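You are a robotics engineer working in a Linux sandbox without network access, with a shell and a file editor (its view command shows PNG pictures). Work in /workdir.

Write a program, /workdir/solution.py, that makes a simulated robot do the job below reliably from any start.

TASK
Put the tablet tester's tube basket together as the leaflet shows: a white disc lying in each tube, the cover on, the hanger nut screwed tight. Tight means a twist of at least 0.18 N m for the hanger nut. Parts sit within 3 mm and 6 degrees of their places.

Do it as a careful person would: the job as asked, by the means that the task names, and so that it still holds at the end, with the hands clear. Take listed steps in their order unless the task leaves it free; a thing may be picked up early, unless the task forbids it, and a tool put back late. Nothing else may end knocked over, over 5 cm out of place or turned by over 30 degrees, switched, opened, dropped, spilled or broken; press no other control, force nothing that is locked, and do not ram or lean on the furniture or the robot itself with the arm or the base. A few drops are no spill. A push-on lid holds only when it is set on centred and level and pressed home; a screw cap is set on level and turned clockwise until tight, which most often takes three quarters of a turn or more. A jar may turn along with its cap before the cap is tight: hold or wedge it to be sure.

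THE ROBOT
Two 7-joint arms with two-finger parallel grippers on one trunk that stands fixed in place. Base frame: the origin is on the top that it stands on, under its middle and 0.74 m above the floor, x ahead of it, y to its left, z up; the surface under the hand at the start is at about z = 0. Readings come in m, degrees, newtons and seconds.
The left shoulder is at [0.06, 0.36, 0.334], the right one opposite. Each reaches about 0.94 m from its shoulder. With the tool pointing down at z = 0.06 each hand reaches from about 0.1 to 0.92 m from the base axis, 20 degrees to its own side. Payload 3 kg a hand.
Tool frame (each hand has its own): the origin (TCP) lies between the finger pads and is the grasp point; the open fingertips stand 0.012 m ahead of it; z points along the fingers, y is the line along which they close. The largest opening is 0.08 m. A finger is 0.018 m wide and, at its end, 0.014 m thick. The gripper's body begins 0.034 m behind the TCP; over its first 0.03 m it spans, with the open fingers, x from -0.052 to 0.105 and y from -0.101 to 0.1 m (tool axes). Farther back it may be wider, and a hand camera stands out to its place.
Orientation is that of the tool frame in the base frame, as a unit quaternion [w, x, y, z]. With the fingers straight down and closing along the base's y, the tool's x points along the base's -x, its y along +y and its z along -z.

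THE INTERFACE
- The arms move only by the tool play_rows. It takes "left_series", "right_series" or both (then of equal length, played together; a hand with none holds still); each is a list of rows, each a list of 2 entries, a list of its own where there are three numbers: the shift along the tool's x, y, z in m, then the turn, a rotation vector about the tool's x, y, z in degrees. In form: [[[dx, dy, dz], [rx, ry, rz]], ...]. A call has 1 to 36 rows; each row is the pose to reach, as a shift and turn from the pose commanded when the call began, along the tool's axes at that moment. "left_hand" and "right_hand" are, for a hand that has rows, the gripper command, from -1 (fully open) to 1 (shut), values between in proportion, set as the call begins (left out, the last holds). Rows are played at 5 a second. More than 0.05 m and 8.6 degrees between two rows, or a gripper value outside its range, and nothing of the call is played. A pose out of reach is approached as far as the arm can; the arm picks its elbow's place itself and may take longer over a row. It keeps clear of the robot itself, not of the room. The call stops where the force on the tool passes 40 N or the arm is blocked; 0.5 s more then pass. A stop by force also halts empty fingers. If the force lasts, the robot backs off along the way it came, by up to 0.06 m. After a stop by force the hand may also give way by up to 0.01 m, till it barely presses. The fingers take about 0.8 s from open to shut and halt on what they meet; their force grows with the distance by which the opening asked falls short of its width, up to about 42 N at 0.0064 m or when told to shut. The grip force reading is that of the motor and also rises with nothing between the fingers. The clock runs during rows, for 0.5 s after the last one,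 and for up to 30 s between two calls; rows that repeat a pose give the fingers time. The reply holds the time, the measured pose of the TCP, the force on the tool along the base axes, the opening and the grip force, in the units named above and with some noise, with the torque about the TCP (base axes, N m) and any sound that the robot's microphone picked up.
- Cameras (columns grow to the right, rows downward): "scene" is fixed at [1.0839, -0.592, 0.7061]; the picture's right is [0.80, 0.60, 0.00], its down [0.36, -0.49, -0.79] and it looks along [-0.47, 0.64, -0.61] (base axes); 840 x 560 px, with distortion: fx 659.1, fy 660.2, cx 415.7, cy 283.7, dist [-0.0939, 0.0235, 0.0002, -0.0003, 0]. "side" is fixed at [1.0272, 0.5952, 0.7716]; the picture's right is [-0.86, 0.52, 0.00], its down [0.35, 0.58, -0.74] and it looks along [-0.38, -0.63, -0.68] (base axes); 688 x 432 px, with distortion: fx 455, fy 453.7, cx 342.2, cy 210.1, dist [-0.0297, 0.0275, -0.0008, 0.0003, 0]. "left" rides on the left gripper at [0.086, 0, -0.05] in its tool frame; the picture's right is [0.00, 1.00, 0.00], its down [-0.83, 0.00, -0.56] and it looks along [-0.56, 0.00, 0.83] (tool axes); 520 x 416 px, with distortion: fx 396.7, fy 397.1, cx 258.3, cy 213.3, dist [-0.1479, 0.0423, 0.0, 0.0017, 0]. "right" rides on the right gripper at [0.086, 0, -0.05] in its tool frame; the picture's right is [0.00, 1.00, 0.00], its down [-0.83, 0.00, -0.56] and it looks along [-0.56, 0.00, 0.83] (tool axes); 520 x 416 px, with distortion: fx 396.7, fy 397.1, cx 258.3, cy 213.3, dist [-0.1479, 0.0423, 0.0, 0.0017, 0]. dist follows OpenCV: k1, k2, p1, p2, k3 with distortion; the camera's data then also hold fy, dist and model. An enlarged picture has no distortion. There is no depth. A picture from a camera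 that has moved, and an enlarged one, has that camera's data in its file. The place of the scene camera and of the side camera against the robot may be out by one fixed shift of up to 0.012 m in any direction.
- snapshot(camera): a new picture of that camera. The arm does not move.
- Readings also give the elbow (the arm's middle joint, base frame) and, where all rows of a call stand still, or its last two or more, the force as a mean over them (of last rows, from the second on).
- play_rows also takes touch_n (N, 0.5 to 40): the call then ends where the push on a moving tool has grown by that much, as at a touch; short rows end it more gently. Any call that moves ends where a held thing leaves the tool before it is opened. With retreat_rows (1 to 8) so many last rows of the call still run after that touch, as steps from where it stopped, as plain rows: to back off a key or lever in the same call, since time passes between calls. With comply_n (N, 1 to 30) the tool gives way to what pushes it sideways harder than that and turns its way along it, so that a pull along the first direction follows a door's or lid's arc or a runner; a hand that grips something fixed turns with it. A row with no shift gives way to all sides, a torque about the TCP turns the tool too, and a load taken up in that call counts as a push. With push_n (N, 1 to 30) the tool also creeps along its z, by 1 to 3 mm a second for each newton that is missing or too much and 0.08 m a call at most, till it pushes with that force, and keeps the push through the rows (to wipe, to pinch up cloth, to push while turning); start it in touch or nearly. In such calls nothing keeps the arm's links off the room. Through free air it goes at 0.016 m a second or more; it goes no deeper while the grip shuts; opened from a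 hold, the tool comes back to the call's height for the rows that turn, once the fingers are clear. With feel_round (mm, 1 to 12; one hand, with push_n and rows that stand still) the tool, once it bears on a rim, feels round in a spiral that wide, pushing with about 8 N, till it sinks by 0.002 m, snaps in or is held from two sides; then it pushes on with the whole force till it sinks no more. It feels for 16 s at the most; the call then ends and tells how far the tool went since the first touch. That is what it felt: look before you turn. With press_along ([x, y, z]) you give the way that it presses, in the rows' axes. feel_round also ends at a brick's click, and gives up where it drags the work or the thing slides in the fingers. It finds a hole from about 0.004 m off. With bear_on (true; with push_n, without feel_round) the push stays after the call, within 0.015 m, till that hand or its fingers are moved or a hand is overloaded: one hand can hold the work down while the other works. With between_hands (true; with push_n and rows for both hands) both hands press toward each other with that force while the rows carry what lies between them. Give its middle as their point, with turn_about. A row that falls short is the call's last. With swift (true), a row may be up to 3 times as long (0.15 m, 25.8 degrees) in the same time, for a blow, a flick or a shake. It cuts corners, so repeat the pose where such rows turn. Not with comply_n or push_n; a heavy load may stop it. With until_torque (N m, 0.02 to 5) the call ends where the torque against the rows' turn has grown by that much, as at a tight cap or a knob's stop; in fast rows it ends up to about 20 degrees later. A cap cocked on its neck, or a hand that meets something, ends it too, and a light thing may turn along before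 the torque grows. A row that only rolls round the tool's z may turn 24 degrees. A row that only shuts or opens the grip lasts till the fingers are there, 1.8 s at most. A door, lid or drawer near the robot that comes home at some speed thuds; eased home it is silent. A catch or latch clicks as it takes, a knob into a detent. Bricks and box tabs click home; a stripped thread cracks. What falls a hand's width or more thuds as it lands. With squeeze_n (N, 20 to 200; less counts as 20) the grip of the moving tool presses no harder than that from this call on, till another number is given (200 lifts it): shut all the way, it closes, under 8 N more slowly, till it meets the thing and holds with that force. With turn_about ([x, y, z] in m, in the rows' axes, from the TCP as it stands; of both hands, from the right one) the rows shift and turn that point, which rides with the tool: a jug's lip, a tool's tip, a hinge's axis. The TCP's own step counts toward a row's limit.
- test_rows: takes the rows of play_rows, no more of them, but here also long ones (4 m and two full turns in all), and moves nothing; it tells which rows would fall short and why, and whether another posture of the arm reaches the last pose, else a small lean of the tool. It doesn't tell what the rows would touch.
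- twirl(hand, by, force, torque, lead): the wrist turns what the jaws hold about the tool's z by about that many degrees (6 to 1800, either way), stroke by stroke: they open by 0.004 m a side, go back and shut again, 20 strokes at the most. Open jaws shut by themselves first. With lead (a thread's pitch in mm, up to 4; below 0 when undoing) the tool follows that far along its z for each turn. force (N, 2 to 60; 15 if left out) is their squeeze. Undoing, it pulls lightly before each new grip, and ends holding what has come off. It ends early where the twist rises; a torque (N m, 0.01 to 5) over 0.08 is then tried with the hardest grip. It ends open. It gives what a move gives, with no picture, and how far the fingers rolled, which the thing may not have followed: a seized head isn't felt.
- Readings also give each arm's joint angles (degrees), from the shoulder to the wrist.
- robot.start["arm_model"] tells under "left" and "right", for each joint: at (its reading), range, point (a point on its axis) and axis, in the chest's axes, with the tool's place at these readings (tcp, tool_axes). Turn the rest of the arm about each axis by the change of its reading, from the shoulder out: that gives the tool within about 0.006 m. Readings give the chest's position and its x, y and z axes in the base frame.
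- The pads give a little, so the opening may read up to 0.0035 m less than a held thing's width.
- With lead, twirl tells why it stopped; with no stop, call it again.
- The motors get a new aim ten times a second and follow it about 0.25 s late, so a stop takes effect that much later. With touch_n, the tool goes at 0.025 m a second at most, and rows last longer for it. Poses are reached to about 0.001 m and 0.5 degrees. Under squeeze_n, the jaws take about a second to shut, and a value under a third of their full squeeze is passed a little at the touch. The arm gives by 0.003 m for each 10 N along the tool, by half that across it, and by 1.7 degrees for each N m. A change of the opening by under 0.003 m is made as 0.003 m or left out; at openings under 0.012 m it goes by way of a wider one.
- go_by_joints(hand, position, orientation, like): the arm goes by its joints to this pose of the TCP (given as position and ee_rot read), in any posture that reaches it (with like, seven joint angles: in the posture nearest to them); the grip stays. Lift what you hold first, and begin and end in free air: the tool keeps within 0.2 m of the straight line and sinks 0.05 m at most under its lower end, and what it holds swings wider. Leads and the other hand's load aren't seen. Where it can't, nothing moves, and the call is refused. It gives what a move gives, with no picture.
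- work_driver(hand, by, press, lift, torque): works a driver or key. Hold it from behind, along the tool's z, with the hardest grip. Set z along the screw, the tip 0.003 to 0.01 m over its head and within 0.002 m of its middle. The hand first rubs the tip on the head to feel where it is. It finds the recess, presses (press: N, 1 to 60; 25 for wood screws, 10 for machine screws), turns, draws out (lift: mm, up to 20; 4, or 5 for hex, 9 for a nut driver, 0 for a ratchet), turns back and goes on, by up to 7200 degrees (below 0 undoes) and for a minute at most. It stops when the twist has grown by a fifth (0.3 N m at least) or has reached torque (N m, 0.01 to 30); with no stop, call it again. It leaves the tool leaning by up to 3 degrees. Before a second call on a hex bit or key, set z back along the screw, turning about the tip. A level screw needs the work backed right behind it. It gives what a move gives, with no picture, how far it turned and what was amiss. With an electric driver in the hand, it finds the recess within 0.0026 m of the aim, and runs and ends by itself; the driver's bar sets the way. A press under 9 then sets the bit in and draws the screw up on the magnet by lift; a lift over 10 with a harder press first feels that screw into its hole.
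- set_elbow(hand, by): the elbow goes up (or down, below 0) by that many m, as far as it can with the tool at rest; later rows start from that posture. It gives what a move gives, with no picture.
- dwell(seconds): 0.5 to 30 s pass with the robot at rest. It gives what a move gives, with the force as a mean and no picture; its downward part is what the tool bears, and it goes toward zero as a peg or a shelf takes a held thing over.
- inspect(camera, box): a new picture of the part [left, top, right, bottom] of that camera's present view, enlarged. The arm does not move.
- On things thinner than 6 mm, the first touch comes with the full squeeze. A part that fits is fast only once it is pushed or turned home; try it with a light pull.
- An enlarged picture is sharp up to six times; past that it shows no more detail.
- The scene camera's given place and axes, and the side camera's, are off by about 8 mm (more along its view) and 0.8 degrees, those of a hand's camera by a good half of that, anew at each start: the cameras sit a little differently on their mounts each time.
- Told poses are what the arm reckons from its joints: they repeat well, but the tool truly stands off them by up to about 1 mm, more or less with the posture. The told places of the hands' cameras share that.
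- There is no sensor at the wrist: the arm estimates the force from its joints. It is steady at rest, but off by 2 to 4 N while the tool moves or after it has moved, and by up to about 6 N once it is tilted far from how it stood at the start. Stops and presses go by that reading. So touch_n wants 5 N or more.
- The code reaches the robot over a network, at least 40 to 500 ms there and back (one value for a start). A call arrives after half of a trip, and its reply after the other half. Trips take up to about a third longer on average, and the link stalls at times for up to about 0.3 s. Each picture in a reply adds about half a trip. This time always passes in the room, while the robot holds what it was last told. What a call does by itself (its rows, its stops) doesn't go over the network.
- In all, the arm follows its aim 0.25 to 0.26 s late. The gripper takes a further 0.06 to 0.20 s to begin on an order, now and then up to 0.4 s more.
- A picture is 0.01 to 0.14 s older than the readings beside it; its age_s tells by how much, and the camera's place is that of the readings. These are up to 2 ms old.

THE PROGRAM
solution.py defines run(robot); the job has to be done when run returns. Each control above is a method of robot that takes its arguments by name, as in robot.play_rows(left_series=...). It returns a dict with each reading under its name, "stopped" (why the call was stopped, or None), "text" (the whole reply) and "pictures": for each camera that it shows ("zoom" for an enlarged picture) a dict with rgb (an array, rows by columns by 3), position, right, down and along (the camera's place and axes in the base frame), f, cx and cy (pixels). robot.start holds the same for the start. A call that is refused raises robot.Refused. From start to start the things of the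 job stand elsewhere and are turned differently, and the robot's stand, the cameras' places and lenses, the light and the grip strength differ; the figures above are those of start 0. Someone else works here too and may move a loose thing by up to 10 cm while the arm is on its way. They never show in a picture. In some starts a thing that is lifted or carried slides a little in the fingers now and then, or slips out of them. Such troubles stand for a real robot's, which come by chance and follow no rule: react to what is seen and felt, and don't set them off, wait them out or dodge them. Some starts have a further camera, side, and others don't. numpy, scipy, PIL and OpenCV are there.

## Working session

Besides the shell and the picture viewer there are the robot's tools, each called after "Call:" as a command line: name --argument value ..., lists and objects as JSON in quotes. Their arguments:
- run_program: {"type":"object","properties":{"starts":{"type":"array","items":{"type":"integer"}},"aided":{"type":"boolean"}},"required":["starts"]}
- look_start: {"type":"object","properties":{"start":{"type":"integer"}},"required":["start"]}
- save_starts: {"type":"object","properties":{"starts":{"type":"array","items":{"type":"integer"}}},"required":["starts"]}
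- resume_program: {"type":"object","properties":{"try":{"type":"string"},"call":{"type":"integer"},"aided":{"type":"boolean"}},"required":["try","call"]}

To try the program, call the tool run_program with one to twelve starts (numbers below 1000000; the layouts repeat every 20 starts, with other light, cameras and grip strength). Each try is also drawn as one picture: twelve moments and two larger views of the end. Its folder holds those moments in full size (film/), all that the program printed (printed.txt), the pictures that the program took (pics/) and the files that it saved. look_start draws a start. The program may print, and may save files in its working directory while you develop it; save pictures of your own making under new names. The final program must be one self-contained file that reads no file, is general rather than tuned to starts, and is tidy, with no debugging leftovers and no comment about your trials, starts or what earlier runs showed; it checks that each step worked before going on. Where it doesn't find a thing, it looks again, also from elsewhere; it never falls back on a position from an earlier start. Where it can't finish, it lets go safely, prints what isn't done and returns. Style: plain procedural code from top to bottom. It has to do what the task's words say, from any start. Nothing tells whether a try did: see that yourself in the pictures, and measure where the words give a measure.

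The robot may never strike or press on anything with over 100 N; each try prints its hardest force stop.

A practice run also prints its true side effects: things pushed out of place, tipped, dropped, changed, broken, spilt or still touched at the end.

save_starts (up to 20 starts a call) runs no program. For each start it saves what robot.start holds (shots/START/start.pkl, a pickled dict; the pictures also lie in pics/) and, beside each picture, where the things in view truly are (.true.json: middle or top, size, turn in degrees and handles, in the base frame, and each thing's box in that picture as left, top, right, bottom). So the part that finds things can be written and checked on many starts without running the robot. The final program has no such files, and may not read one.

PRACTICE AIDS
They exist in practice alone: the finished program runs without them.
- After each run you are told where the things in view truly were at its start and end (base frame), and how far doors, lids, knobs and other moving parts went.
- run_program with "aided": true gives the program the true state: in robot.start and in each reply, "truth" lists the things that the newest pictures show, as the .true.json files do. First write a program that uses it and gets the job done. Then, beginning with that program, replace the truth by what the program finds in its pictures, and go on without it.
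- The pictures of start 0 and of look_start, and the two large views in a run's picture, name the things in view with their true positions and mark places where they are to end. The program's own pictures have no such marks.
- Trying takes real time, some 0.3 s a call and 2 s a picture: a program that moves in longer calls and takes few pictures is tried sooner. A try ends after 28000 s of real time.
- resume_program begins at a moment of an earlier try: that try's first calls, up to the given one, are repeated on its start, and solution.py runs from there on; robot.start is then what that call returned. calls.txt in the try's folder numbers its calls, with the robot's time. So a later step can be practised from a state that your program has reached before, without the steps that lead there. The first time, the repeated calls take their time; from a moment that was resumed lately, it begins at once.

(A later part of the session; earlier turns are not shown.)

```bash
cd /workdir && wc -l src/*.py && cat src/00_head.py src/10_models.py
```

```text
   94 src/00_head.py
   92 src/10_models.py
  223 src/20_fit.py
   36 src/30_calib.py
  316 src/35_detect.py
  248 src/40_arm.py
   94 src/50_look.py
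  310 src/60_handle.py
  197 src/70_build.py
  127 src/90_run.py
   58 src/dev_tail.py
   25 src/p2.py
   41 src/p3.py
   13 src/p4.py
   43 src/probe_lib.py
 1917 total
"""Put the disintegration tube basket together: spacer, guide plate, six tubes, six discs, cover, hanger nut.

The hand cameras survey the table and are calibrated on the basket's base. Every part is measured by fitting the
edges of its model to enlarged pictures, once where it lies and once more in the fingers. Parts that lie or lean are
first stood upright on the mat. Lengths are in metres and angles in degrees unless a name says otherwise.
"""
import cv2
import numpy as np
from scipy import ndimage
from scipy.spatial.transform import Rotation

MM = 0.001
UP = np.array([0.0, 0.0, 1.0])
HANDS = ("left", "right")
SIDE = {"left": 1.0, "right": -1.0}
S = {}  # all that is known during one run


class Trouble(Exception):
    """A step went wrong in a way that a fresh look and another attempt may mend."""


# ---------------------------------------------------------------- geometry

def unit(v):
    v = np.asarray(v, float)
    return v / np.maximum(np.linalg.norm(v, axis=-1, keepdims=True), 1e-12)


def norm(v):
    return float(np.linalg.norm(v))


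def heading(degrees):
    a = np.radians(degrees)
    return np.stack([np.cos(a), np.sin(a), 0.0 * a], axis=-1)


def bearing(v):
    return float(np.degrees(np.arctan2(v[1], v[0])))


def wrap(degrees, period=360.0):
    return (degrees + period / 2) % period - period / 2


def angle_between(a, b):
    return float(np.degrees(np.arccos(np.clip(unit(a) @ unit(b), -1.0, 1.0))))


def turn(axis, degrees):
    return Rotation.from_rotvec(unit(axis) * np.radians(degrees)).as_matrix()


def swing(a, b):
    """The smallest rotation that takes direction a to direction b."""
    axis = np.cross(unit(a), unit(b))
    if norm(axis) < 1e-9:
        axis = np.cross(a, [0.6, 0.8, 0.0])
    return turn(axis, angle_between(a, b))


def frame(position, rotation=None):
    T = np.eye(4)
    T[:3, 3] = position
    if rotation is not None:
        T[:3, :3] = rotation
    return T


def invert(T):
    return frame(-T[:3, :3].T @ T[:3, 3], T[:3, :3].T)


def carry(T, points):
    return np.asarray(points, float) @ T[:3, :3].T + T[:3, 3]


def shifted(T, shift):
    return frame(T[:3, 3] + shift, T[:3, :3])


def nudged(T, step):
    """T shifted by step[:3] and turned about its own origin by the rotation vector step[3:] (radians)."""
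    return frame(T[:3, 3] + step[:3], Rotation.from_rotvec(step[3:]).as_matrix() @ T[:3, :3])


def difference(T, T0):
    """The step that nudges T0 to T."""
    return np.r_[T[:3, 3] - T0[:3, 3], Rotation.from_matrix(T[:3, :3] @ T0[:3, :3].T).as_rotvec()]


def tilt_of(T):
    return angle_between(T[:3, 2], UP)


# ---------------------------------------------------------------- the parts

MAT_TOP = 9.0 * MM
LEAFLET = (0.42, 0.297, 25.0)                            # its width, its height and how far it leans back
RING = 31.0 * MM * heading(60.0 * np.arange(6))          # the tubes' places round the post
RODS = 41.0 * MM * heading(90.0 + 120.0 * np.arange(3))
AXIS = np.zeros((1, 3))


def circles(centres, z, r, rule):
    """Circular edges, given in mm. The rule tells from where the edge shows: see edge_shows."""
    return [(c[0], c[1], z * MM, r * MM, rule) for c in centres]


def pillars(centres, z0, z1, r):
    return [(c[0], c[1], z0 * MM, z1 * MM, r * MM) for c in centres]


def solid(centres, z0, z1, r, holes=(), hole_r=0.0):
    return [(c[0], c[1], z0 * MM, z1 * MM, r * MM, holes, hole_r * MM) for c in centres]


# Each model stands on z = 0 of its own frame: circular edges, pillars whose sides show, and solids that hide edges.
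MODELS = {
    "base": dict(
        circles=circles(RING, 11.75, 13.2, "near lip") + circles(RING, 6.0, 13.33, "far foot")
        + circles(AXIS, 12.25, 47.0, "far top") + circles(AXIS, 108.0, 2.0, "top") + circles(RODS, 66.0, 0.75, "top"),
        pillars=pillars(AXIS, 20.0, 106.0, 2.96) + pillars(RODS, 20.0, 61.0, 1.95),
        solids=solid(AXIS, 6.0, 11.5, 46.5, RING, 13.7) + solid(AXIS, 12.0, 106.0, 2.8) + solid(RODS, 12.0, 63.0, 1.8),
        height=108.0 * MM, radius=47.0 * MM),
    "plate": dict(
        circles=circles(RING, 4.9, 13.2, "near lip") + circles(RING, 0.4, 13.35, "far foot")
        + circles(AXIS, 5.25, 46.95, "far top") + circles(AXIS, 0.5, 46.8, "near foot")
        + circles(AXIS, 19.7, 11.0, "near top") + circles(AXIS, 19.3, 3.35, "near lip")
        + circles(RODS, 4.9, 2.37, "near lip"),
        pillars=pillars(AXIS, 7.0, 19.0, 11.0),
        solids=solid(AXIS, 0.5, 4.8, 46.3, RING, 13.7) + solid(AXIS, 6.0, 19.2, 10.6, AXIS, 4.5),
        height=20.0 * MM, radius=47.0 * MM),
    "cover": dict(
        circles=circles(AXIS, 1.45, 45.0, "top") + circles(AXIS, 14.1, 9.0, "far top") + circles(AXIS, 14.5, 3.32, "top"),
        pillars=pillars(AXIS, 3.0, 13.0, 8.95),
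        solids=solid(AXIS, 2.0, 13.8, 8.6, AXIS, 4.0),
        height=14.5 * MM, radius=45.0 * MM),
    "spacer": dict(
        circles=circles(AXIS, 35.5, 7.97, "top rim") + circles(AXIS, 34.7, 3.35, "near lip")
        + circles(AXIS, 0.6, 7.97, "foot rim"),
        pillars=pillars(AXIS, 1.0, 35.0, 7.97), solids=[], height=36.0 * MM, radius=8.0 * MM),
    "tube": dict(
        circles=circles(AXIS, 77.2, 12.87, "top rim") + circles(AXIS, 77.2, 10.9, "top")
        + circles(AXIS, 0.3, 12.87, "foot rim") + circles(AXIS, 0.3, 10.9, "underside"),
        pillars=pillars(AXIS, 2.0, 75.5, 12.87), solids=[], height=77.5 * MM, radius=12.9 * MM),
    "disc": dict(
        circles=circles(AXIS, 9.0, 10.35, "top rim") + circles(AXIS, 0.5, 10.35, "foot rim"),
        pillars=pillars(AXIS, 1.0, 8.5, 10.35), solids=[], height=9.5 * MM, radius=10.35 * MM),
    "nut": dict(
        circles=circles(AXIS, 13.6, 11.8, "top outline") + circles(AXIS, 0.4, 11.8, "foot outline"),
        pillars=pillars(AXIS, 1.0, 13.0, 11.7) + pillars(AXIS, 20.5, 26.0, 2.55),
        solids=solid(AXIS, 0.5, 13.2, 11.2) + solid(AXIS, 13.0, 17.0, 5.0) + solid(AXIS, 17.0, 42.0, 2.1),
        height=44.0 * MM, radius=12.0 * MM, brass=True),
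}
STEPS = ([("spacer", 0), ("plate", 0)] + [(kind, k) for kind in ("tube", "disc") for k in range(6)]
         + [("cover", 0), ("nut", 0)])
SEAT_HEIGHTS = {"spacer": 13.0, "plate": 49.0, "tube": 6.0, "disc": 6.0, "cover": 83.5, "nut": 98.0}


def has(kind):
    """Whether a part of this kind is on the basket."""
    return (kind, 0) in S["fitted"]


def seat_of(kind, number):
    """A part's place in the base's frame."""
    return frame(SEAT_HEIGHTS[kind] * MM * UP + (RING[number] if kind in ("tube", "disc") else 0.0))


def basket_model():
    """The edges of the base with all that has been put on it, but for the parts that lie too deep to show well."""
    whole = dict(circles=[], pillars=[], solids=[])
    for kind, seat in [("base", np.eye(4))] + [(kind, seat_of(kind, number)) for kind, number in S["fitted"]]:
        x, y, z = seat[:3, 3]
        model = MODELS[kind]
        if kind not in ("disc", "spacer"):
            whole["circles"] += [(a + x, b + y, c + z, *rest) for a, b, c, *rest in model["circles"]]
            whole["pillars"] += [(a + x, b + y, c + z, d + z, r) for a, b, c, d, r in model["pillars"]]
            whole["solids"] += [(a + x, b + y, c + z, d + z, *rest) for a, b, c, d, *rest in model["solids"]]
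        if kind == "spacer":
            whole["solids"] += solid(AXIS, 13.0, 49.0, 8.3)
        if kind == "cover":
            whole["solids"] += solid(AXIS, 83.0, 84.0, 44.3)
    return whole
```

```bash
cd /workdir && cat src/20_fit.py src/30_calib.py
```

```text
# ---------------------------------------------------------------- pictures

def axes_of(picture):
    u, _, vt = np.linalg.svd(np.c_[picture["right"], picture["down"], picture["along"]])
    return u @ vt


def make_view(hand, picture):
    """A picture with the told poses of the tool and its camera. The camera's axes are told more finely than the tool's."""
    tool = S["tool"][hand] = frame(S["tool"][hand][:3, 3], axes_of(picture) @ S["mount"][hand][:3, :3].T)
    return dict(hand=hand, rgb=picture["rgb"], tool=tool, told=tool @ S["mount"][hand], opening=opening_of(hand),
                focal=np.array([picture["f"], picture.get("fy", picture["f"])]),
                centre=np.array([picture["cx"], picture["cy"]]), dist=np.array(picture.get("dist", np.zeros(5))))


def camera_of(view):
    return view["told"] @ S["mount error"][view["hand"]]


def project(view, points, camera=None):
    """Pixels and depths of points given in the base frame."""
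    camera = camera_of(view) if camera is None else camera
    local = (points - camera[:3, 3]) @ camera[:3, :3]
    depth = np.maximum(local[..., 2], 1e-3)
    x, y = local[..., 0] / depth, local[..., 1] / depth
    k1, k2, p1, p2, _ = view["dist"]
    r2 = np.minimum(x * x + y * y, 1.5)
    gain = 1 + k1 * r2 + k2 * r2 * r2
    bent = np.stack([x * gain + 2 * p1 * x * y + p2 * (r2 + 2 * x * x),
                     y * gain + p1 * (r2 + 2 * y * y) + 2 * p2 * x * y], axis=-1)
    return bent * view["focal"] + view["centre"], depth


def in_picture(view, pixels, margin=2):
    rows, columns = view["rgb"].shape[:2]
    return ((pixels[..., 0] > margin) & (pixels[..., 0] < columns - 1 - margin)
            & (pixels[..., 1] > margin) & (pixels[..., 1] < rows - 1 - margin))


def sample(image, pixels):
    """The image's values at the pixels, whatever the shape of their array."""
    flat = pixels.reshape(-1, 2).astype(np.float32)
    count = len(flat)
    flat = np.concatenate([flat, np.zeros((-count % 512, 2), np.float32)]).reshape(-1, 512, 2)
    values = cv2.remap(image, flat, None, cv2.INTER_LINEAR, borderMode=cv2.BORDER_REPLICATE)
    return values.reshape((-1,) + image.shape[2:])[:count].reshape(pixels.shape[:-1] + image.shape[2:])


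def colours_of(view):
    """The picture without its colour cast, scaled so that the bare table comes out near 1 in each channel."""
    return view["rgb"].astype(np.float32) / S["white"][view["hand"]].astype(np.float32)


def edge_image(view, blur, brass):
    """Brightness and two colour differences. For brass, whose glints mislead, only how yellow the picture is."""
    if view.get("edge style") != (blur, brass):
        colours = cv2.GaussianBlur(colours_of(view), (0, 0), blur)
        if brass:
            red, green, blue = cv2.split(colours)
            view["edges"] = np.clip(((red + green) / 2 - blue) / (green + blue + 0.1), -0.05, 0.15)[..., None] * np.float32([1, 1, 1])
        else:
            view["edges"] = cv2.transform(colours, np.float32([[0.33, 0.34, 0.33], [1, -1, 0], [-0.5, -0.5, 1]]))
        view["edge style"] = (blur, brass)
    return view["edges"]


def behind_fingers(view, points):
    """Which points the fingers hide, or nearly hide, from the camera."""
    to_tool = invert(view["tool"])
    eye, ends = carry(to_tool, camera_of(view)[:3, 3]), carry(to_tool, points)
    way = ends - eye
    way[np.abs(way) < 1e-9] = 1e-9
    hidden = np.zeros(len(points), bool)
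    for side in (-1.0, 1.0):
        sides = np.sort(side * (view["opening"] / 2 + np.array([-1.0, 22.0]) * MM))
        a = (np.array([-10.5 * MM, sides[0], -40.0 * MM]) - eye) / way
        b = (np.array([10.5 * MM, sides[1], 12.0 * MM]) - eye) / way
        enter, leave = np.minimum(a, b).max(axis=1), np.maximum(a, b).min(axis=1)
        hidden |= (enter < leave) & (enter < 1.01) & (leave > 0)
    return hidden


# ---------------------------------------------------------------- fitting models to edges

def edge_shows(rule, rise, facing):
    """Whether a circular edge shows, from the view's parts along the axis (rise) and the outward radius (facing)."""
    above, below, near, far = rise > 0.08, rise < -0.08, facing > 0.04, facing < -0.04
    return {"top": above, "underside": below, "top rim": above | near, "foot rim": below | near,
            "top outline": (rise > 0) != (facing > 0), "foot outline": (rise < 0) != (facing > 0),
            "far top": above & (facing < 0.04), "near top": above & near, "near foot": above & near,
            "near lip": above & (facing > -0.02), "far foot": above & far}[rule]


def hidden_by(solids, points, eye):
    """Which points lie behind one of the solids, all given in one part's frame."""
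    way = eye - points
    way[np.abs(way[:, 2]) < 1e-9, 2] = 1e-9
    start = 0.7 * MM / np.linalg.norm(way, axis=1)
    hidden = np.zeros(len(points), bool)
    for x, y, z0, z1, r, holes, hole_r in solids:
        a, b = (z0 - points[:, 2]) / way[:, 2], (z1 - points[:, 2]) / way[:, 2]
        enter, leave = np.maximum(np.minimum(a, b), start), np.minimum(np.maximum(a, b), 1.0)
        flat = points[:, :2] - [x, y]
        nearest = -(flat * way[:, :2]).sum(axis=1) / np.maximum((way[:, :2] ** 2).sum(axis=1), 1e-12)
        for t in (enter, leave, np.minimum(np.maximum(nearest, enter), leave)):
            spot = flat + t[:, None] * way[:, :2]
            inside = (enter < leave) & ((spot ** 2).sum(axis=1) < r * r)
            for hole in holes:
                inside &= ((spot - hole[:2]) ** 2).sum(axis=1) > hole_r ** 2
            hidden |= inside
    return hidden


def outline(model, eye, spacing):
    """Points and tangents of the edges that show from the eye, all in the part's frame."""
    points, tangents = [np.zeros((0, 3))], [np.zeros((0, 3))]
    for x, y, z, r, rule in model["circles"]:
        count = int(np.clip(2 * np.pi * r / spacing, 10, 90))
        outward = heading(360.0 * (np.arange(count) + 0.3) / count)
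        spots = outward * r + [x, y, z]
        sight = unit(eye - spots)
        shows = edge_shows(rule, sight[:, 2], (sight * outward).sum(axis=1))
        points.append(spots[shows])
        tangents.append(np.c_[-outward[shows, 1], outward[shows, 0], outward[shows, 2]])
    for x, y, z0, z1, r in model["pillars"]:
        distance = np.hypot(eye[0] - x, eye[1] - y)
        if distance < 1.5 * r:
            continue
        count = int(np.clip((z1 - z0) * distance / norm(eye - [x, y, z1]) / spacing, 1, 40))
        heights = z0 + (z1 - z0) * (np.arange(count) + 0.5) / count
        for side in (-1, 1):
            spot = r * heading(bearing(eye - [x, y, 0]) + side * np.degrees(np.arccos(r / distance))) + [x, y, 0]
            points.append(spot + heights[:, None] * UP)
            tangents.append(np.tile(side * UP, (count, 1)))
    points, tangents = np.concatenate(points), np.concatenate(tangents)
    shows = ~hidden_by(model["solids"], points, eye)
    return points[shows], tangents[shows]


def edges_in_view(model, pose, view, spacing, screens=()):
    """The outline's points that the picture can show, and their tangents, in the part's frame."""
    eye = camera_of(view)[:3, 3]
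    points, tangents = outline(model, carry(invert(pose), eye), spacing)
    places = carry(pose, points)
    shows = in_picture(view, project(view, places)[0], 4) & ~behind_fingers(view, places)
    for solids, screen_pose in screens:
        to_screen = invert(screen_pose)
        shows &= ~hidden_by(solids, carry(to_screen, places), carry(to_screen, eye))
    return points[shows], tangents[shows]


def find_edges(view, image, places, tangents, reach):
    """Search across each edge point. Gives the offset of the picture's edge (m, across the line of sight), the
    direction of that offset in the base frame, and the edge's contrast."""
    camera = camera_of(view)
    pixels, depth = project(view, places, camera)
    along = unit(project(view, places + 1e-4 * tangents, camera)[0] - pixels)
    across = np.c_[along[:, 1], -along[:, 0]]
    slope = np.stack([((project(view, places + 1e-4 * axis, camera)[0] - pixels) * across).sum(axis=1) / 1e-4
                      for axis in np.eye(3)], axis=1)
    scale = np.linalg.norm(slope, axis=1)
    span = max(reach * float(np.median(scale)), 1.5)
    step = max(0.5, span / 12)
    offsets = step * np.arange(-int(span / step) - 2, int(span / step) + 3)
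    grid = (pixels[:, None, None] + offsets[None, :, None, None] * across[:, None, None]
            + np.array([-1.5, 0.0, 1.5])[None, None, :, None] * along[:, None, None])
    profile = sample(image, grid).mean(axis=2)
    contrast = np.linalg.norm(profile[:, 2:] - profile[:, :-2], axis=2) / (2 * step)
    offsets = offsets[1:-1]
    peak = (contrast[:, 1:-1] >= contrast[:, :-2]) & (contrast[:, 1:-1] >= contrast[:, 2:])
    merit = peak * np.sqrt(contrast[:, 1:-1]) * np.exp(-0.7 * (offsets[1:-1] / span) ** 2)
    best, rows = merit.argmax(axis=1) + 1, np.arange(len(places))
    a, b, c = contrast[rows, best - 1], contrast[rows, best], contrast[rows, best + 1]
    found = offsets[best] + step * np.clip(0.5 * (a - c) / np.minimum(a - 2 * b + c, -1e-9), -1, 1)
    return found / scale, slope / scale[:, None], b * peak[rows, best - 1]


def edge_rows(model, pose, view, reach, screens=()):
    """One view's say on a pose: the edges' offsets, how each changes with a nudge of the part, their weights, and how
    far from the model each may lie and still count as borne out."""
    pixel = norm(camera_of(view)[:3, 3] - pose[:3, 3]) / view["focal"][0]
    points, tangents = edges_in_view(model, pose, view, max(1.2 * MM, 3 * pixel), screens)
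    if len(points) < 6:
        return np.zeros(0), np.zeros((0, 6)), np.zeros(0), np.zeros(0)
    blur = round(float(np.clip(0.25 * reach / pixel, 0.9, 2.5)) * 2) / 2
    image, places = edge_image(view, blur, model.get("brass", False)), carry(pose, points)
    offset, direction, contrast = find_edges(view, image, places, tangents @ pose[:3, :3].T, reach)
    weight = contrast ** 2 / (contrast ** 2 + (0.012 / blur ** 0.5) ** 2)
    change = np.c_[direction, np.cross(places - pose[:3, 3], direction)]
    return offset, change, weight, np.full(len(offset), 0.75 * max(reach, 0.9 * pixel))


def robust_step(offset, change, weight, leeway, belief, drift):
    """The step that best explains the offsets, with little regard for those that disagree with the rest.
    Also gives the share of the edges that agree with it."""
    step, spread = np.zeros(len(drift)), 0.6 * leeway
    for width in (2.0, 1.0, 0.7, 0.7):
        w = weight / (1 + ((offset - change @ step) / (width * spread)) ** 2) ** 2 / (3 * spread) ** 2
        step = np.linalg.solve(change.T @ (w[:, None] * change) + belief, change.T @ (w * offset) - belief @ drift)
    return step, float(np.mean(weight * (np.abs(offset - change @ step) < leeway)))


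def stiffness(xy=1.0, z=1.0, tilt=1000.0, spin=1000.0):
    """The inverse variances of a pose that is expected to within these metres and degrees."""
    return np.diag(1.0 / np.array([xy, xy, z, np.radians(tilt), np.radians(tilt), np.radians(spin)]) ** 2)


def fit(model, pose, views, reach, prior, screens=(), finest=0.35 * MM):
    """Fit the model's edges to the views, starting from a pose that is right to within reach.
    Gives the pose and the share of its edges that the pictures bear out."""
    start, support = pose, 0.0
    reaches = [reach]
    while reaches[-1] > finest:
        reaches.append(max(finest, reaches[-1] * 0.6))
    for reach in [reach] + reaches + [reaches[-1]]:
        rows = [np.concatenate(part) for part in zip(*(edge_rows(model, pose, view, reach, screens) for view in views))]
        if len(rows[0]) < 8:
            return pose, 0.0
        step, support = robust_step(*rows, prior, difference(pose, start))
        pose = nudged(pose, step)
    return pose, support


def rough_shift(pose, view):
    """The level shift that lays the base's blue top, with its six grey pockets, best onto a picture."""
    circle = heading(30.0 * np.arange(12) + 30.0)
    blue = np.r_[43 * MM * circle[::2], 24 * MM * circle[::2], 12 * MM * circle] + 13 * MM * UP
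    other = np.r_[RING + 9 * MM * UP, 55 * MM * circle + 6 * MM * UP]
    steps = np.arange(-30.0, 30.1, 1.5) * MM
    shifts = np.stack(np.meshgrid(steps, steps, [0.0]), axis=-1).reshape(-1, 1, 3)
    colours = cv2.GaussianBlur(colours_of(view), (0, 0), 6.0)
    bluish = (colours[..., 2] - colours[..., 1]) / (colours[..., 2] + 0.1)
    inside, around = (sample(bluish, project(view, carry(pose, spots) + shifts)[0]).mean(axis=1) for spots in (blue, other))
    return shifts[(inside - around).argmax(), 0]


def fit_mount(model, pose, views, reach, prior):
    """Find how the camera truly sits on its mount, from views of one part from several sides.
    Each view may be shifted a little on its own, as the told poses of the arm are not exact."""
    hand, count = views[0]["hand"], len(views)
    start, shifts, support = pose, np.array([rough_shift(pose, view) for view in views]), 0.0
    for reach in [max(0.35 * MM, reach * 0.6 ** k) for k in (0, 0, 1, 2, 3, 4, 5, 6, 7)]:
        rows = []
        for k, view in enumerate(views):
            seen, told = shifted(pose, shifts[k]), view["told"][:3, :3]
            offset, change, weight, leeway = edge_rows(model, seen, view, reach)
            lever = change[:, 3:] + np.cross(seen[:3, 3] - camera_of(view)[:3, 3], change[:, :3])
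            own = np.zeros((len(offset), 3 * count))
            own[:, 3 * k:3 * k + 3] = change[:, :3]
            rows.append((offset, np.c_[change, -change[:, :3] @ told, -lever @ told, own], weight, leeway))
        belief = np.diag(np.r_[np.diag(prior), np.diag(stiffness(5 * MM, 5 * MM, 0.6, 0.6)),
                               np.full(3 * count, (0.25 * MM) ** -2)])
        drift = np.r_[difference(pose, start), difference(S["mount error"][hand], np.eye(4)), shifts.ravel()]
        step, support = robust_step(*(np.concatenate(part) for part in zip(*rows)), belief, drift)
        pose, shifts = nudged(pose, step[:6]), shifts + step[12:].reshape(-1, 3)
        S["mount error"][hand] = nudged(S["mount error"][hand], step[6:12])
    return pose, support
```

```bash
cd /workdir && cat src/35_detect.py
```

```text
# ---------------------------------------------------------------- finding things in the survey pictures

CELL = 1.5 * MM
PLAN_CORNER = np.array([0.15, -0.69])
PLAN_SHAPE = (480, 920)  # rows run along x, columns along y


def plan_place(row, column):
    return np.stack([PLAN_CORNER[0] + CELL * row, PLAN_CORNER[1] + CELL * column, 0.0 * row], axis=-1)


def plan_cells(places):
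    """Places in the base frame as (column, row) in the plan."""
    return (np.asarray(places)[..., 1::-1] - PLAN_CORNER[::-1]) / CELL


def table_colour(views):
    pixels = np.concatenate([view["rgb"][:300:3, ::3].reshape(-1, 3) for view in views]).astype(float)
    light = pixels.sum(axis=1)
    return np.median(pixels[light > np.percentile(light, 70)], axis=0)


def colour_layers(view):
    """How much each pixel looks like the mat or like each material, without the lens's distortion."""
    red, green, blue = cv2.split(cv2.GaussianBlur(colours_of(view), (0, 0), 0.8) + 0.01)
    light, reddish, bluish = (red + green + blue) / 3, np.log(red / green), np.log(blue / green)
    layers = dict(
        seen=np.ones_like(light), light=light + 3 * np.clip(bluish, -0.02, 0.05),
        green=(reddish < -0.25) & (bluish < 0.02) & (bluish > -0.2), blue=(bluish > 0.3) & (reddish < 0),
        brass=(bluish < -0.25) & (reddish > -0.3), dark=(light < 0.36) & (reddish > -0.25) & (np.abs(bluish) < 0.25),
        glass=(bluish > 0.02) & (bluish < 0.25) & (reddish < -0.02) & (reddish > -0.36) & (light > 0.38),
        pale=(bluish > 0.015) & (bluish < 0.25) & (reddish > -0.11) & (light > 0.45))
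    in_the_way = [[[x, side * (view["opening"] / 2 + y), z] for x in (-0.012, 0.012) for y in (-0.002, 0.025)
                   for z in (-0.03, 0.013)] for side in (-1, 1)]
    held = S["held"][view["hand"]]
    for corners in in_the_way + ([carry(held["in hand"], part_points(held["kind"]))] if held else []):
        pixels = project(view, carry(view["tool"], corners))[0].astype(np.int32)
        cv2.fillConvexPoly(layers["seen"], cv2.convexHull(pixels), 0)
    lens = np.array([[view["focal"][0], 0, view["centre"][0]], [0, view["focal"][1], view["centre"][1]], [0, 0, 1]])
    view["lens"] = cv2.getOptimalNewCameraMatrix(lens, view["dist"], light.shape[::-1], 1)[0]
    maps = cv2.initUndistortRectifyMap(lens, view["dist"], None, view["lens"], light.shape[::-1], cv2.CV_32FC1)
    view["layers"] = {name: cv2.remap((layer * layers["seen"]).astype(np.float32), *maps, cv2.INTER_LINEAR)
                      for name, layer in layers.items()}


def plan_of(views, name, *heights):
    """One colour layer of all views, laid onto level planes at these heights and averaged."""
    total, count = np.zeros(PLAN_SHAPE, np.float32), np.zeros(PLAN_SHAPE, np.float32)
    for view in views:
        for z in heights:
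            cell_to_base = np.array([[0, CELL, PLAN_CORNER[0]], [CELL, 0, PLAN_CORNER[1]], [0, 0, z], [0, 0, 1]])
            warp = view["lens"] @ (invert(camera_of(view)) @ cell_to_base)[:3]
            for sums, layer in ((total, name), (count, "seen")):
                sums += cv2.warpPerspective(view["layers"][layer], warp, PLAN_SHAPE[::-1],
                                            flags=cv2.INTER_LINEAR | cv2.WARP_INVERSE_MAP)
    return total / np.maximum(count, 0.5 * len(heights))


def ring_mean(plan, inner, outer):
    """The plan's mean over a ring round each cell; the radii are in mm."""
    steps = np.arange(-int(outer * MM / CELL), int(outer * MM / CELL) + 1) * CELL / MM
    radius = np.hypot(*np.meshgrid(steps, steps))
    kernel = ((radius >= inner) & (radius <= outer)).astype(np.float32)
    return cv2.filter2D(plan, -1, kernel / kernel.sum())


def peaks(score, least, apart, most):
    """The places of the best scores."""
    score, places = cv2.GaussianBlur(score.astype(np.float32), (0, 0), 1.0), []
    while len(places) < most and score.max() > least:
        row, column = np.unravel_index(score.argmax(), score.shape)
        places.append(plan_place(row, column))
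        cv2.circle(score, (int(column), int(row)), int(apart / CELL), 0.0, -1)
    return places


def find_mat(views):
    """The mat's pose (at the middle of its top) and half its size, the wooden rim included."""
    green = cv2.morphologyEx((plan_of(views, "green", MAT_TOP) > 0.5).astype(np.uint8), cv2.MORPH_OPEN, np.ones((5, 5)))
    outlines = cv2.findContours(green, cv2.RETR_EXTERNAL, cv2.CHAIN_APPROX_NONE)[0]
    if not outlines:
        raise Trouble("the mat is not in view")
    box = cv2.boxPoints(cv2.minAreaRect(max(outlines, key=cv2.contourArea)))
    corners = plan_place(box[:, 1], box[:, 0])
    sides = sorted([corners[1] - corners[0], corners[2] - corners[1]], key=norm)
    pose = frame(corners.mean(axis=0) + MAT_TOP * UP, turn(UP, wrap(bearing(sides[1]) - 90, 180)))
    return pose, np.array([norm(sides[0]), norm(sides[1])]) / 2 + 3.0 * MM


def beyond_mat(places):
    """How far outside the mat's edge places lie; below zero on the mat."""
    pose, half = S["mat"]
    return (np.abs(carry(invert(pose), places)[..., :2]) - half).max(axis=-1)


def ground(place):
    return MAT_TOP if beyond_mat(place) < 0 else 0.0


def find_table(views):
    """Which cells of the plan are table top near the mat. The table's far edge runs along the mat's."""
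    pose, half = S["mat"]
    xs = half[0] + np.arange(0.012, 0.15, CELL)
    places = carry(pose, np.stack(np.broadcast_arrays(xs[:, None], np.linspace(-0.4, 0.4, 100), 0.0), axis=-1))
    light = np.median(sample(plan_of(views, "light", 0.0), plan_cells(places)), axis=1)
    edge = xs[2 + np.abs(light[4:] - light[:-4]).argmax()]
    places = plan_place(*np.indices(PLAN_SHAPE))
    return (beyond_mat(places) < 0.16) & (carry(invert(pose), places)[..., 0] < edge) & (np.abs(places[..., 1]) < 0.58)


def find_leaflet(views):
    """The pose of the leaflet's board: at the middle of its lower edge, with x towards the mat."""
    light = plan_of(views, "light", 3 * MM)
    line = np.clip(cv2.GaussianBlur(light, (0, 0), 4.0) - cv2.GaussianBlur(light, (0, 0), 0.8), -0.08, 0.08)
    paper = plan_of(views, "pale", 10 * MM)
    xs, ys = np.arange(0.18, 0.48, CELL), np.arange(-0.4, 0.4, 4 * MM)
    length, best = int(LEAFLET[0] / (4 * MM)), (-1.0, None)
    for yaw in np.arange(-30.0, 30.1, 0.5):
        places = np.stack(np.broadcast_arrays(xs[:, None] - 0.33, ys[None, :], 0.0), axis=-1) @ turn(UP, yaw).T
        places[..., 0] += 0.33
        cells, back = plan_cells(places), plan_cells(places - 15 * MM * heading(yaw))
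        front = plan_cells(places + 12 * MM * heading(yaw))
        merit = (5 * sample(line, cells) + sample(paper, back) - sample(paper, front)) * (beyond_mat(places) > 0.02)
        merit = ndimage.uniform_filter1d(merit - 0.25, length, axis=1, mode="constant")
        if merit.max() > best[0]:
            best = (merit.max(), frame(places[np.unravel_index(merit.argmax(), merit.shape)], turn(UP, yaw)))
    return best[1]


def views_on(views, place, most=4):
    """The views that show a place best."""
    good = [view for view in views if in_picture(view, project(view, place)[0], 15)
            and not behind_fingers(view, place[None])[0]]
    return sorted(good, key=lambda view: angle_between(camera_of(view)[:3, 2], place - camera_of(view)[:3, 3]))[:most]


def middle_of(kind, pose):
    return carry(pose, [0.0, 0.0, 7 * MM if kind == "nut" else MODELS[kind]["height"] / 2])


def resting(kind, place, axis=UP, height=None):
    """The pose of a part whose middle is over the place, standing or lying on what is there."""
    back = middle_of(kind, np.eye(4))[2]
    if height is None:
        height = ground(place) + (back if axis[2] > 0.5 else MODELS[kind]["radius"])
    return frame(np.r_[place[:2], height] - back * axis, swing(UP, axis))


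def level(pose, height):
    """The pose stood straight, with its foot at this height."""
    return frame(np.r_[pose[:2, 3], height], swing(pose[:3, 2], UP) @ pose[:3, :3])


def resting_poses(kind, place):
    """The ways in which a part may rest at a place: standing, lying or leaning on the mat's edge."""
    poses = [resting(kind, place)]
    if abs(beyond_mat(place)) < 0.012:
        poses.append(shifted(poses[0], (MAT_TOP - 2 * ground(place)) * UP))
    if kind not in ("plate", "cover"):
        poses += [resting(kind, place, heading(yaw)) for yaw in range(0, 360 if kind == "nut" else 180, 30)]
    if kind in ("disc", "plate", "cover") and abs(beyond_mat(place)) < MODELS[kind]["radius"]:
        outward = unit([beyond_mat(place + MM * axis) - beyond_mat(place - MM * axis) for axis in np.eye(3)])
        lean, height = {"disc": (42.0, 10 * MM), "plate": (10.0, 18 * MM), "cover": (11.0, 15 * MM)}[kind]
        poses.append(resting(kind, place, turn(np.cross(UP, outward), lean) @ UP, height))
    return poses


def spins_of(pose, views, height=7 * MM):
    """The pose of the base or the plate, turned so that its six holes match the picture, in both ways that can be."""
    spins = np.arange(0.0, 60.0, 2.0)
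    spots = (RING[:, None] + 9 * MM * heading(45.0 * np.arange(8))).reshape(-1, 3) + height * UP
    blue = np.zeros(len(spins))
    for view in views:
        colours = colours_of(view)
        pixels = project(view, carry(pose, [spots @ turn(UP, spin).T for spin in spins]))[0]
        blue += sample(colours[..., 2] - colours[..., 1], pixels).mean(axis=1)
    return [pose @ frame([0, 0, 0], turn(UP, spins[blue.argmin()] + more)) for more in (0.0, 60.0)]


def best_fit(model, poses, views, reach, prior, finest=0.9 * MM):
    return max((fit(model, pose, views, reach, prior, finest=finest) for pose in poses), key=lambda found: found[1])


def nut_poses(views, place):
    """How the nut may rest, from its brass outline: the body is the thickest part and the ring the farthest."""
    column, row = np.round(plan_cells(place)).astype(int)
    near = np.hypot(*(np.indices(PLAN_SHAPE) - np.array([row, column])[:, None, None])) < 48 * MM / CELL
    brass = near & (plan_of(views, "brass", ground(place) + 12 * MM) > 0.4) & (np.abs(beyond_mat(
        plan_place(*np.indices(PLAN_SHAPE)))) > 4 * MM)
    spots = plan_place(*np.nonzero(brass)) - place
    far = spots[np.linalg.norm(spots, axis=1) > 17 * MM]
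    return [resting("nut", place)] + ([resting("nut", place, unit(far.mean(axis=0)))] if len(far) else [])


def round_patches(plan, free):
    """The places where a colour covers a patch as wide as the basket."""
    return peaks((ring_mean(plan, 0, 46) + ring_mean(plan, 38, 46) - 2 * ring_mean(plan, 50, 58)) * free, 0.25, 0.07, 3)


def guesses(views, kind, free):
    """For each likely place of a kind of part, the poses that it may have there."""
    if kind == "plate":
        for place in round_patches(plan_of(views, "blue", 17 * MM), free):
            yield [spun for pose in resting_poses(kind, place) for spun in spins_of(pose, views_on(views, place))]
    elif kind == "cover":
        for place in round_patches(plan_of(views, "pale", 10 * MM), free):
            yield resting_poses(kind, place)
    elif kind == "nut":
        for place in peaks(ring_mean(plan_of(views, "brass", 19 * MM), 0, 10) * free, 0.4, 0.05, 2):
            yield nut_poses(views, place)
    elif kind == "tube":
        glass = plan_of(views, "glass", 0.025, 0.04, 0.055, 0.07)
        for place in peaks(ring_mean(glass, 0, 12) * free, 0.25, 0.022, 14):
            yield [resting(kind, place + step) for step in np.r_[AXIS, 7 * MM * heading(60.0 * np.arange(6))]]
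        glass = plan_of(views, "glass", 0.016)
        for place in peaks(ring_mean(glass, 0, 38) * (ring_mean(glass, 0, 10) > 0.55) * free, 0.2, 0.04, 8):
            circle = heading(np.arange(0.0, 180.0, 5.0))
            lengthwise = place + circle[:, None] * np.linspace(-0.036, 0.036, 19)[:, None]
            match = sample(ring_mean(glass, 0, 9), plan_cells(lengthwise)).mean(axis=1)
            yield [resting(kind, place, circle[match.argmax()])]
    elif kind == "spacer":
        top = MAT_TOP + 36 * MM
        light = plan_of(views, "light", top)
        score = (ring_mean(light, 4, 7.5) - ring_mean(light, 0, 3)) * ring_mean(plan_of(views, "pale", top), 4, 7.5)
        for place in peaks(score * free, 0.04, 0.02, 4):
            yield [resting(kind, place)]
        if S["surveys"] > 1:
            for place in peaks(ring_mean(plan_of(views, "pale", 14 * MM), 0, 12) * free, 0.2, 0.03, 10):
                yield resting_poses(kind, place)
    else:
        light = np.where(beyond_mat(plan_place(*np.indices(PLAN_SHAPE))) < 0, plan_of(views, "light", 17 * MM),
                         plan_of(views, "light", 11 * MM))
        bumps = cv2.morphologyEx(light, cv2.MORPH_TOPHAT, np.ones((19, 19)))
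        for place in peaks((ring_mean(bumps, 0, 8) - ring_mean(bumps, 14, 20)) * free, 0.05, 0.02, 12):
            yield resting_poses(kind, place)


def footprint(kind, pose, margin):
    """The cells of the plan that a part covers."""
    model = MODELS[kind]
    ends = plan_cells(carry(pose, [[0, 0, 0], [0, 0, model["height"]]])).round().astype(int)
    return cv2.line(np.zeros(PLAN_SHAPE, np.uint8), *map(tuple, ends), 1, int(2 * (model["radius"] + margin) / CELL))


def find_parts(views, kind, count, free):
    """The parts of a kind that the pictures bear out best. Their cells are taken off the free ones."""
    found = []
    for poses in guesses(views, kind, free) if count else []:
        near = views_on(views, middle_of(kind, poses[0]))
        if near:
            pose, support = best_fit(MODELS[kind], poses, near, 4 * MM, stiffness(6 * MM, 1.5 * MM, 3.0, 10.0))
            middle = middle_of(kind, pose)
            doubts = sum(other == kind and norm(place - middle) < 0.015 for other, place in S["mistaken"])
            doubts += kind in ("disc", "spacer") and np.all(np.abs(carry(invert(S["label"]), middle)[:2]) < [0.02, 0.07])
            found.append(dict(kind=kind, pose=pose, support=support * 0.6 ** doubts))
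    S.setdefault("dev found", {})[kind] = found  # dev
    parts = []
    for part in sorted(found, key=lambda part: -part["support"]):
        column, row = plan_cells(middle_of(kind, part["pose"])).round().astype(int)
        if len(parts) < count and part["support"] > 0.3 and free[row, column]:
            parts.append(part)
            free &= footprint(kind, part["pose"], 3 * MM) == 0
    return parts


def find_basket(views):
    """Poses that the basket may have, the likeliest first. Each picture is fitted alone, as the cameras may not be
    calibrated yet, and what looks more like the loose guide plate goes last."""
    holes = 52 * MM if has("plate") else 7 * MM
    plan = plan_of(views, "blue", MAT_TOP + 10 * MM, MAT_TOP + holes)
    prior, found = stiffness(8 * MM, 1.5 * MM, 0.5, 10.0), []
    for place in round_patches(plan, open_table()):
        fits, merit = [], 0.0
        for view in views_on(views, place + holes * UP, 3):
            poses = spins_of(resting("base", place), [view], holes)
            fits.append(best_fit(basket_model(), poses, [view], 7 * MM, prior))
            merit += fits[-1][1] - (0.0 if has("plate") else best_fit(MODELS["plate"], poses, [view], 7 * MM, prior)[1])
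        if fits:
            found.append((merit / len(fits), max(fits, key=lambda one: one[1])[0]))
    log("find basket", [(merit, pose[:3, 3] * 1e3) for merit, pose in found])  # dev
    return [level(pose, ground(pose[:3, 3])) for _, pose in sorted(found, key=lambda one: -one[0])]


def find_label(views):
    """The pose of the printed strip on the mat, whose letters can pass for edges of small parts."""
    pose, half = S["mat"]
    xs, ys = (np.arange(4 * MM - size, size - 4 * MM, CELL) for size in half)
    places = carry(pose, np.stack(np.broadcast_arrays(xs[:, None], ys[None, :], 0.0), axis=-1))
    light = sample(plan_of(views, "light", MAT_TOP), plan_cells(places))
    strip = ndimage.uniform_filter(light - cv2.morphologyEx(light, cv2.MORPH_OPEN, np.ones((31, 1))), (9, 75), mode="constant")
    return frame(places[np.unravel_index(strip.argmax(), strip.shape)], pose[:3, :3])


def find_furniture(views):
    S["mat"] = find_mat(views)
    S["table"], S["leaflet"], S["label"] = find_table(views), find_leaflet(views), find_label(views)


def open_table():
    """The cells of the plan where a part may lie."""
    behind = carry(invert(S["leaflet"]), plan_place(*np.indices(PLAN_SHAPE)))
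    leaflet = (behind[..., 0] < 5 * MM) & (np.abs(behind[..., 1]) < LEAFLET[0] / 2 + 0.01 - 0.4 * behind[..., 0])
    return S["table"] & ~leaflet


def find_loose(views, counts):
    """The loose parts, so many of each kind at most, and the mat's pegs, which are as large as discs but black."""
    free = open_table() & (footprint("base", S["basket"], 3 * MM) == 0)
    parts = [part for kind in ("plate", "cover", "nut", "tube") for part in find_parts(views, kind, counts[kind], free)]
    on_mat = beyond_mat(plan_place(*np.indices(PLAN_SHAPE))) < -0.01
    pegs = peaks(ring_mean(plan_of(views, "dark", 17 * MM), 0, 8) * on_mat * free, 0.3, 0.03, 8)
    for peg in pegs:
        free &= footprint("disc", frame(peg), 3 * MM) == 0
    return parts + [part for kind in ("spacer", "disc") for part in find_parts(views, kind, counts[kind], free)], pegs
```

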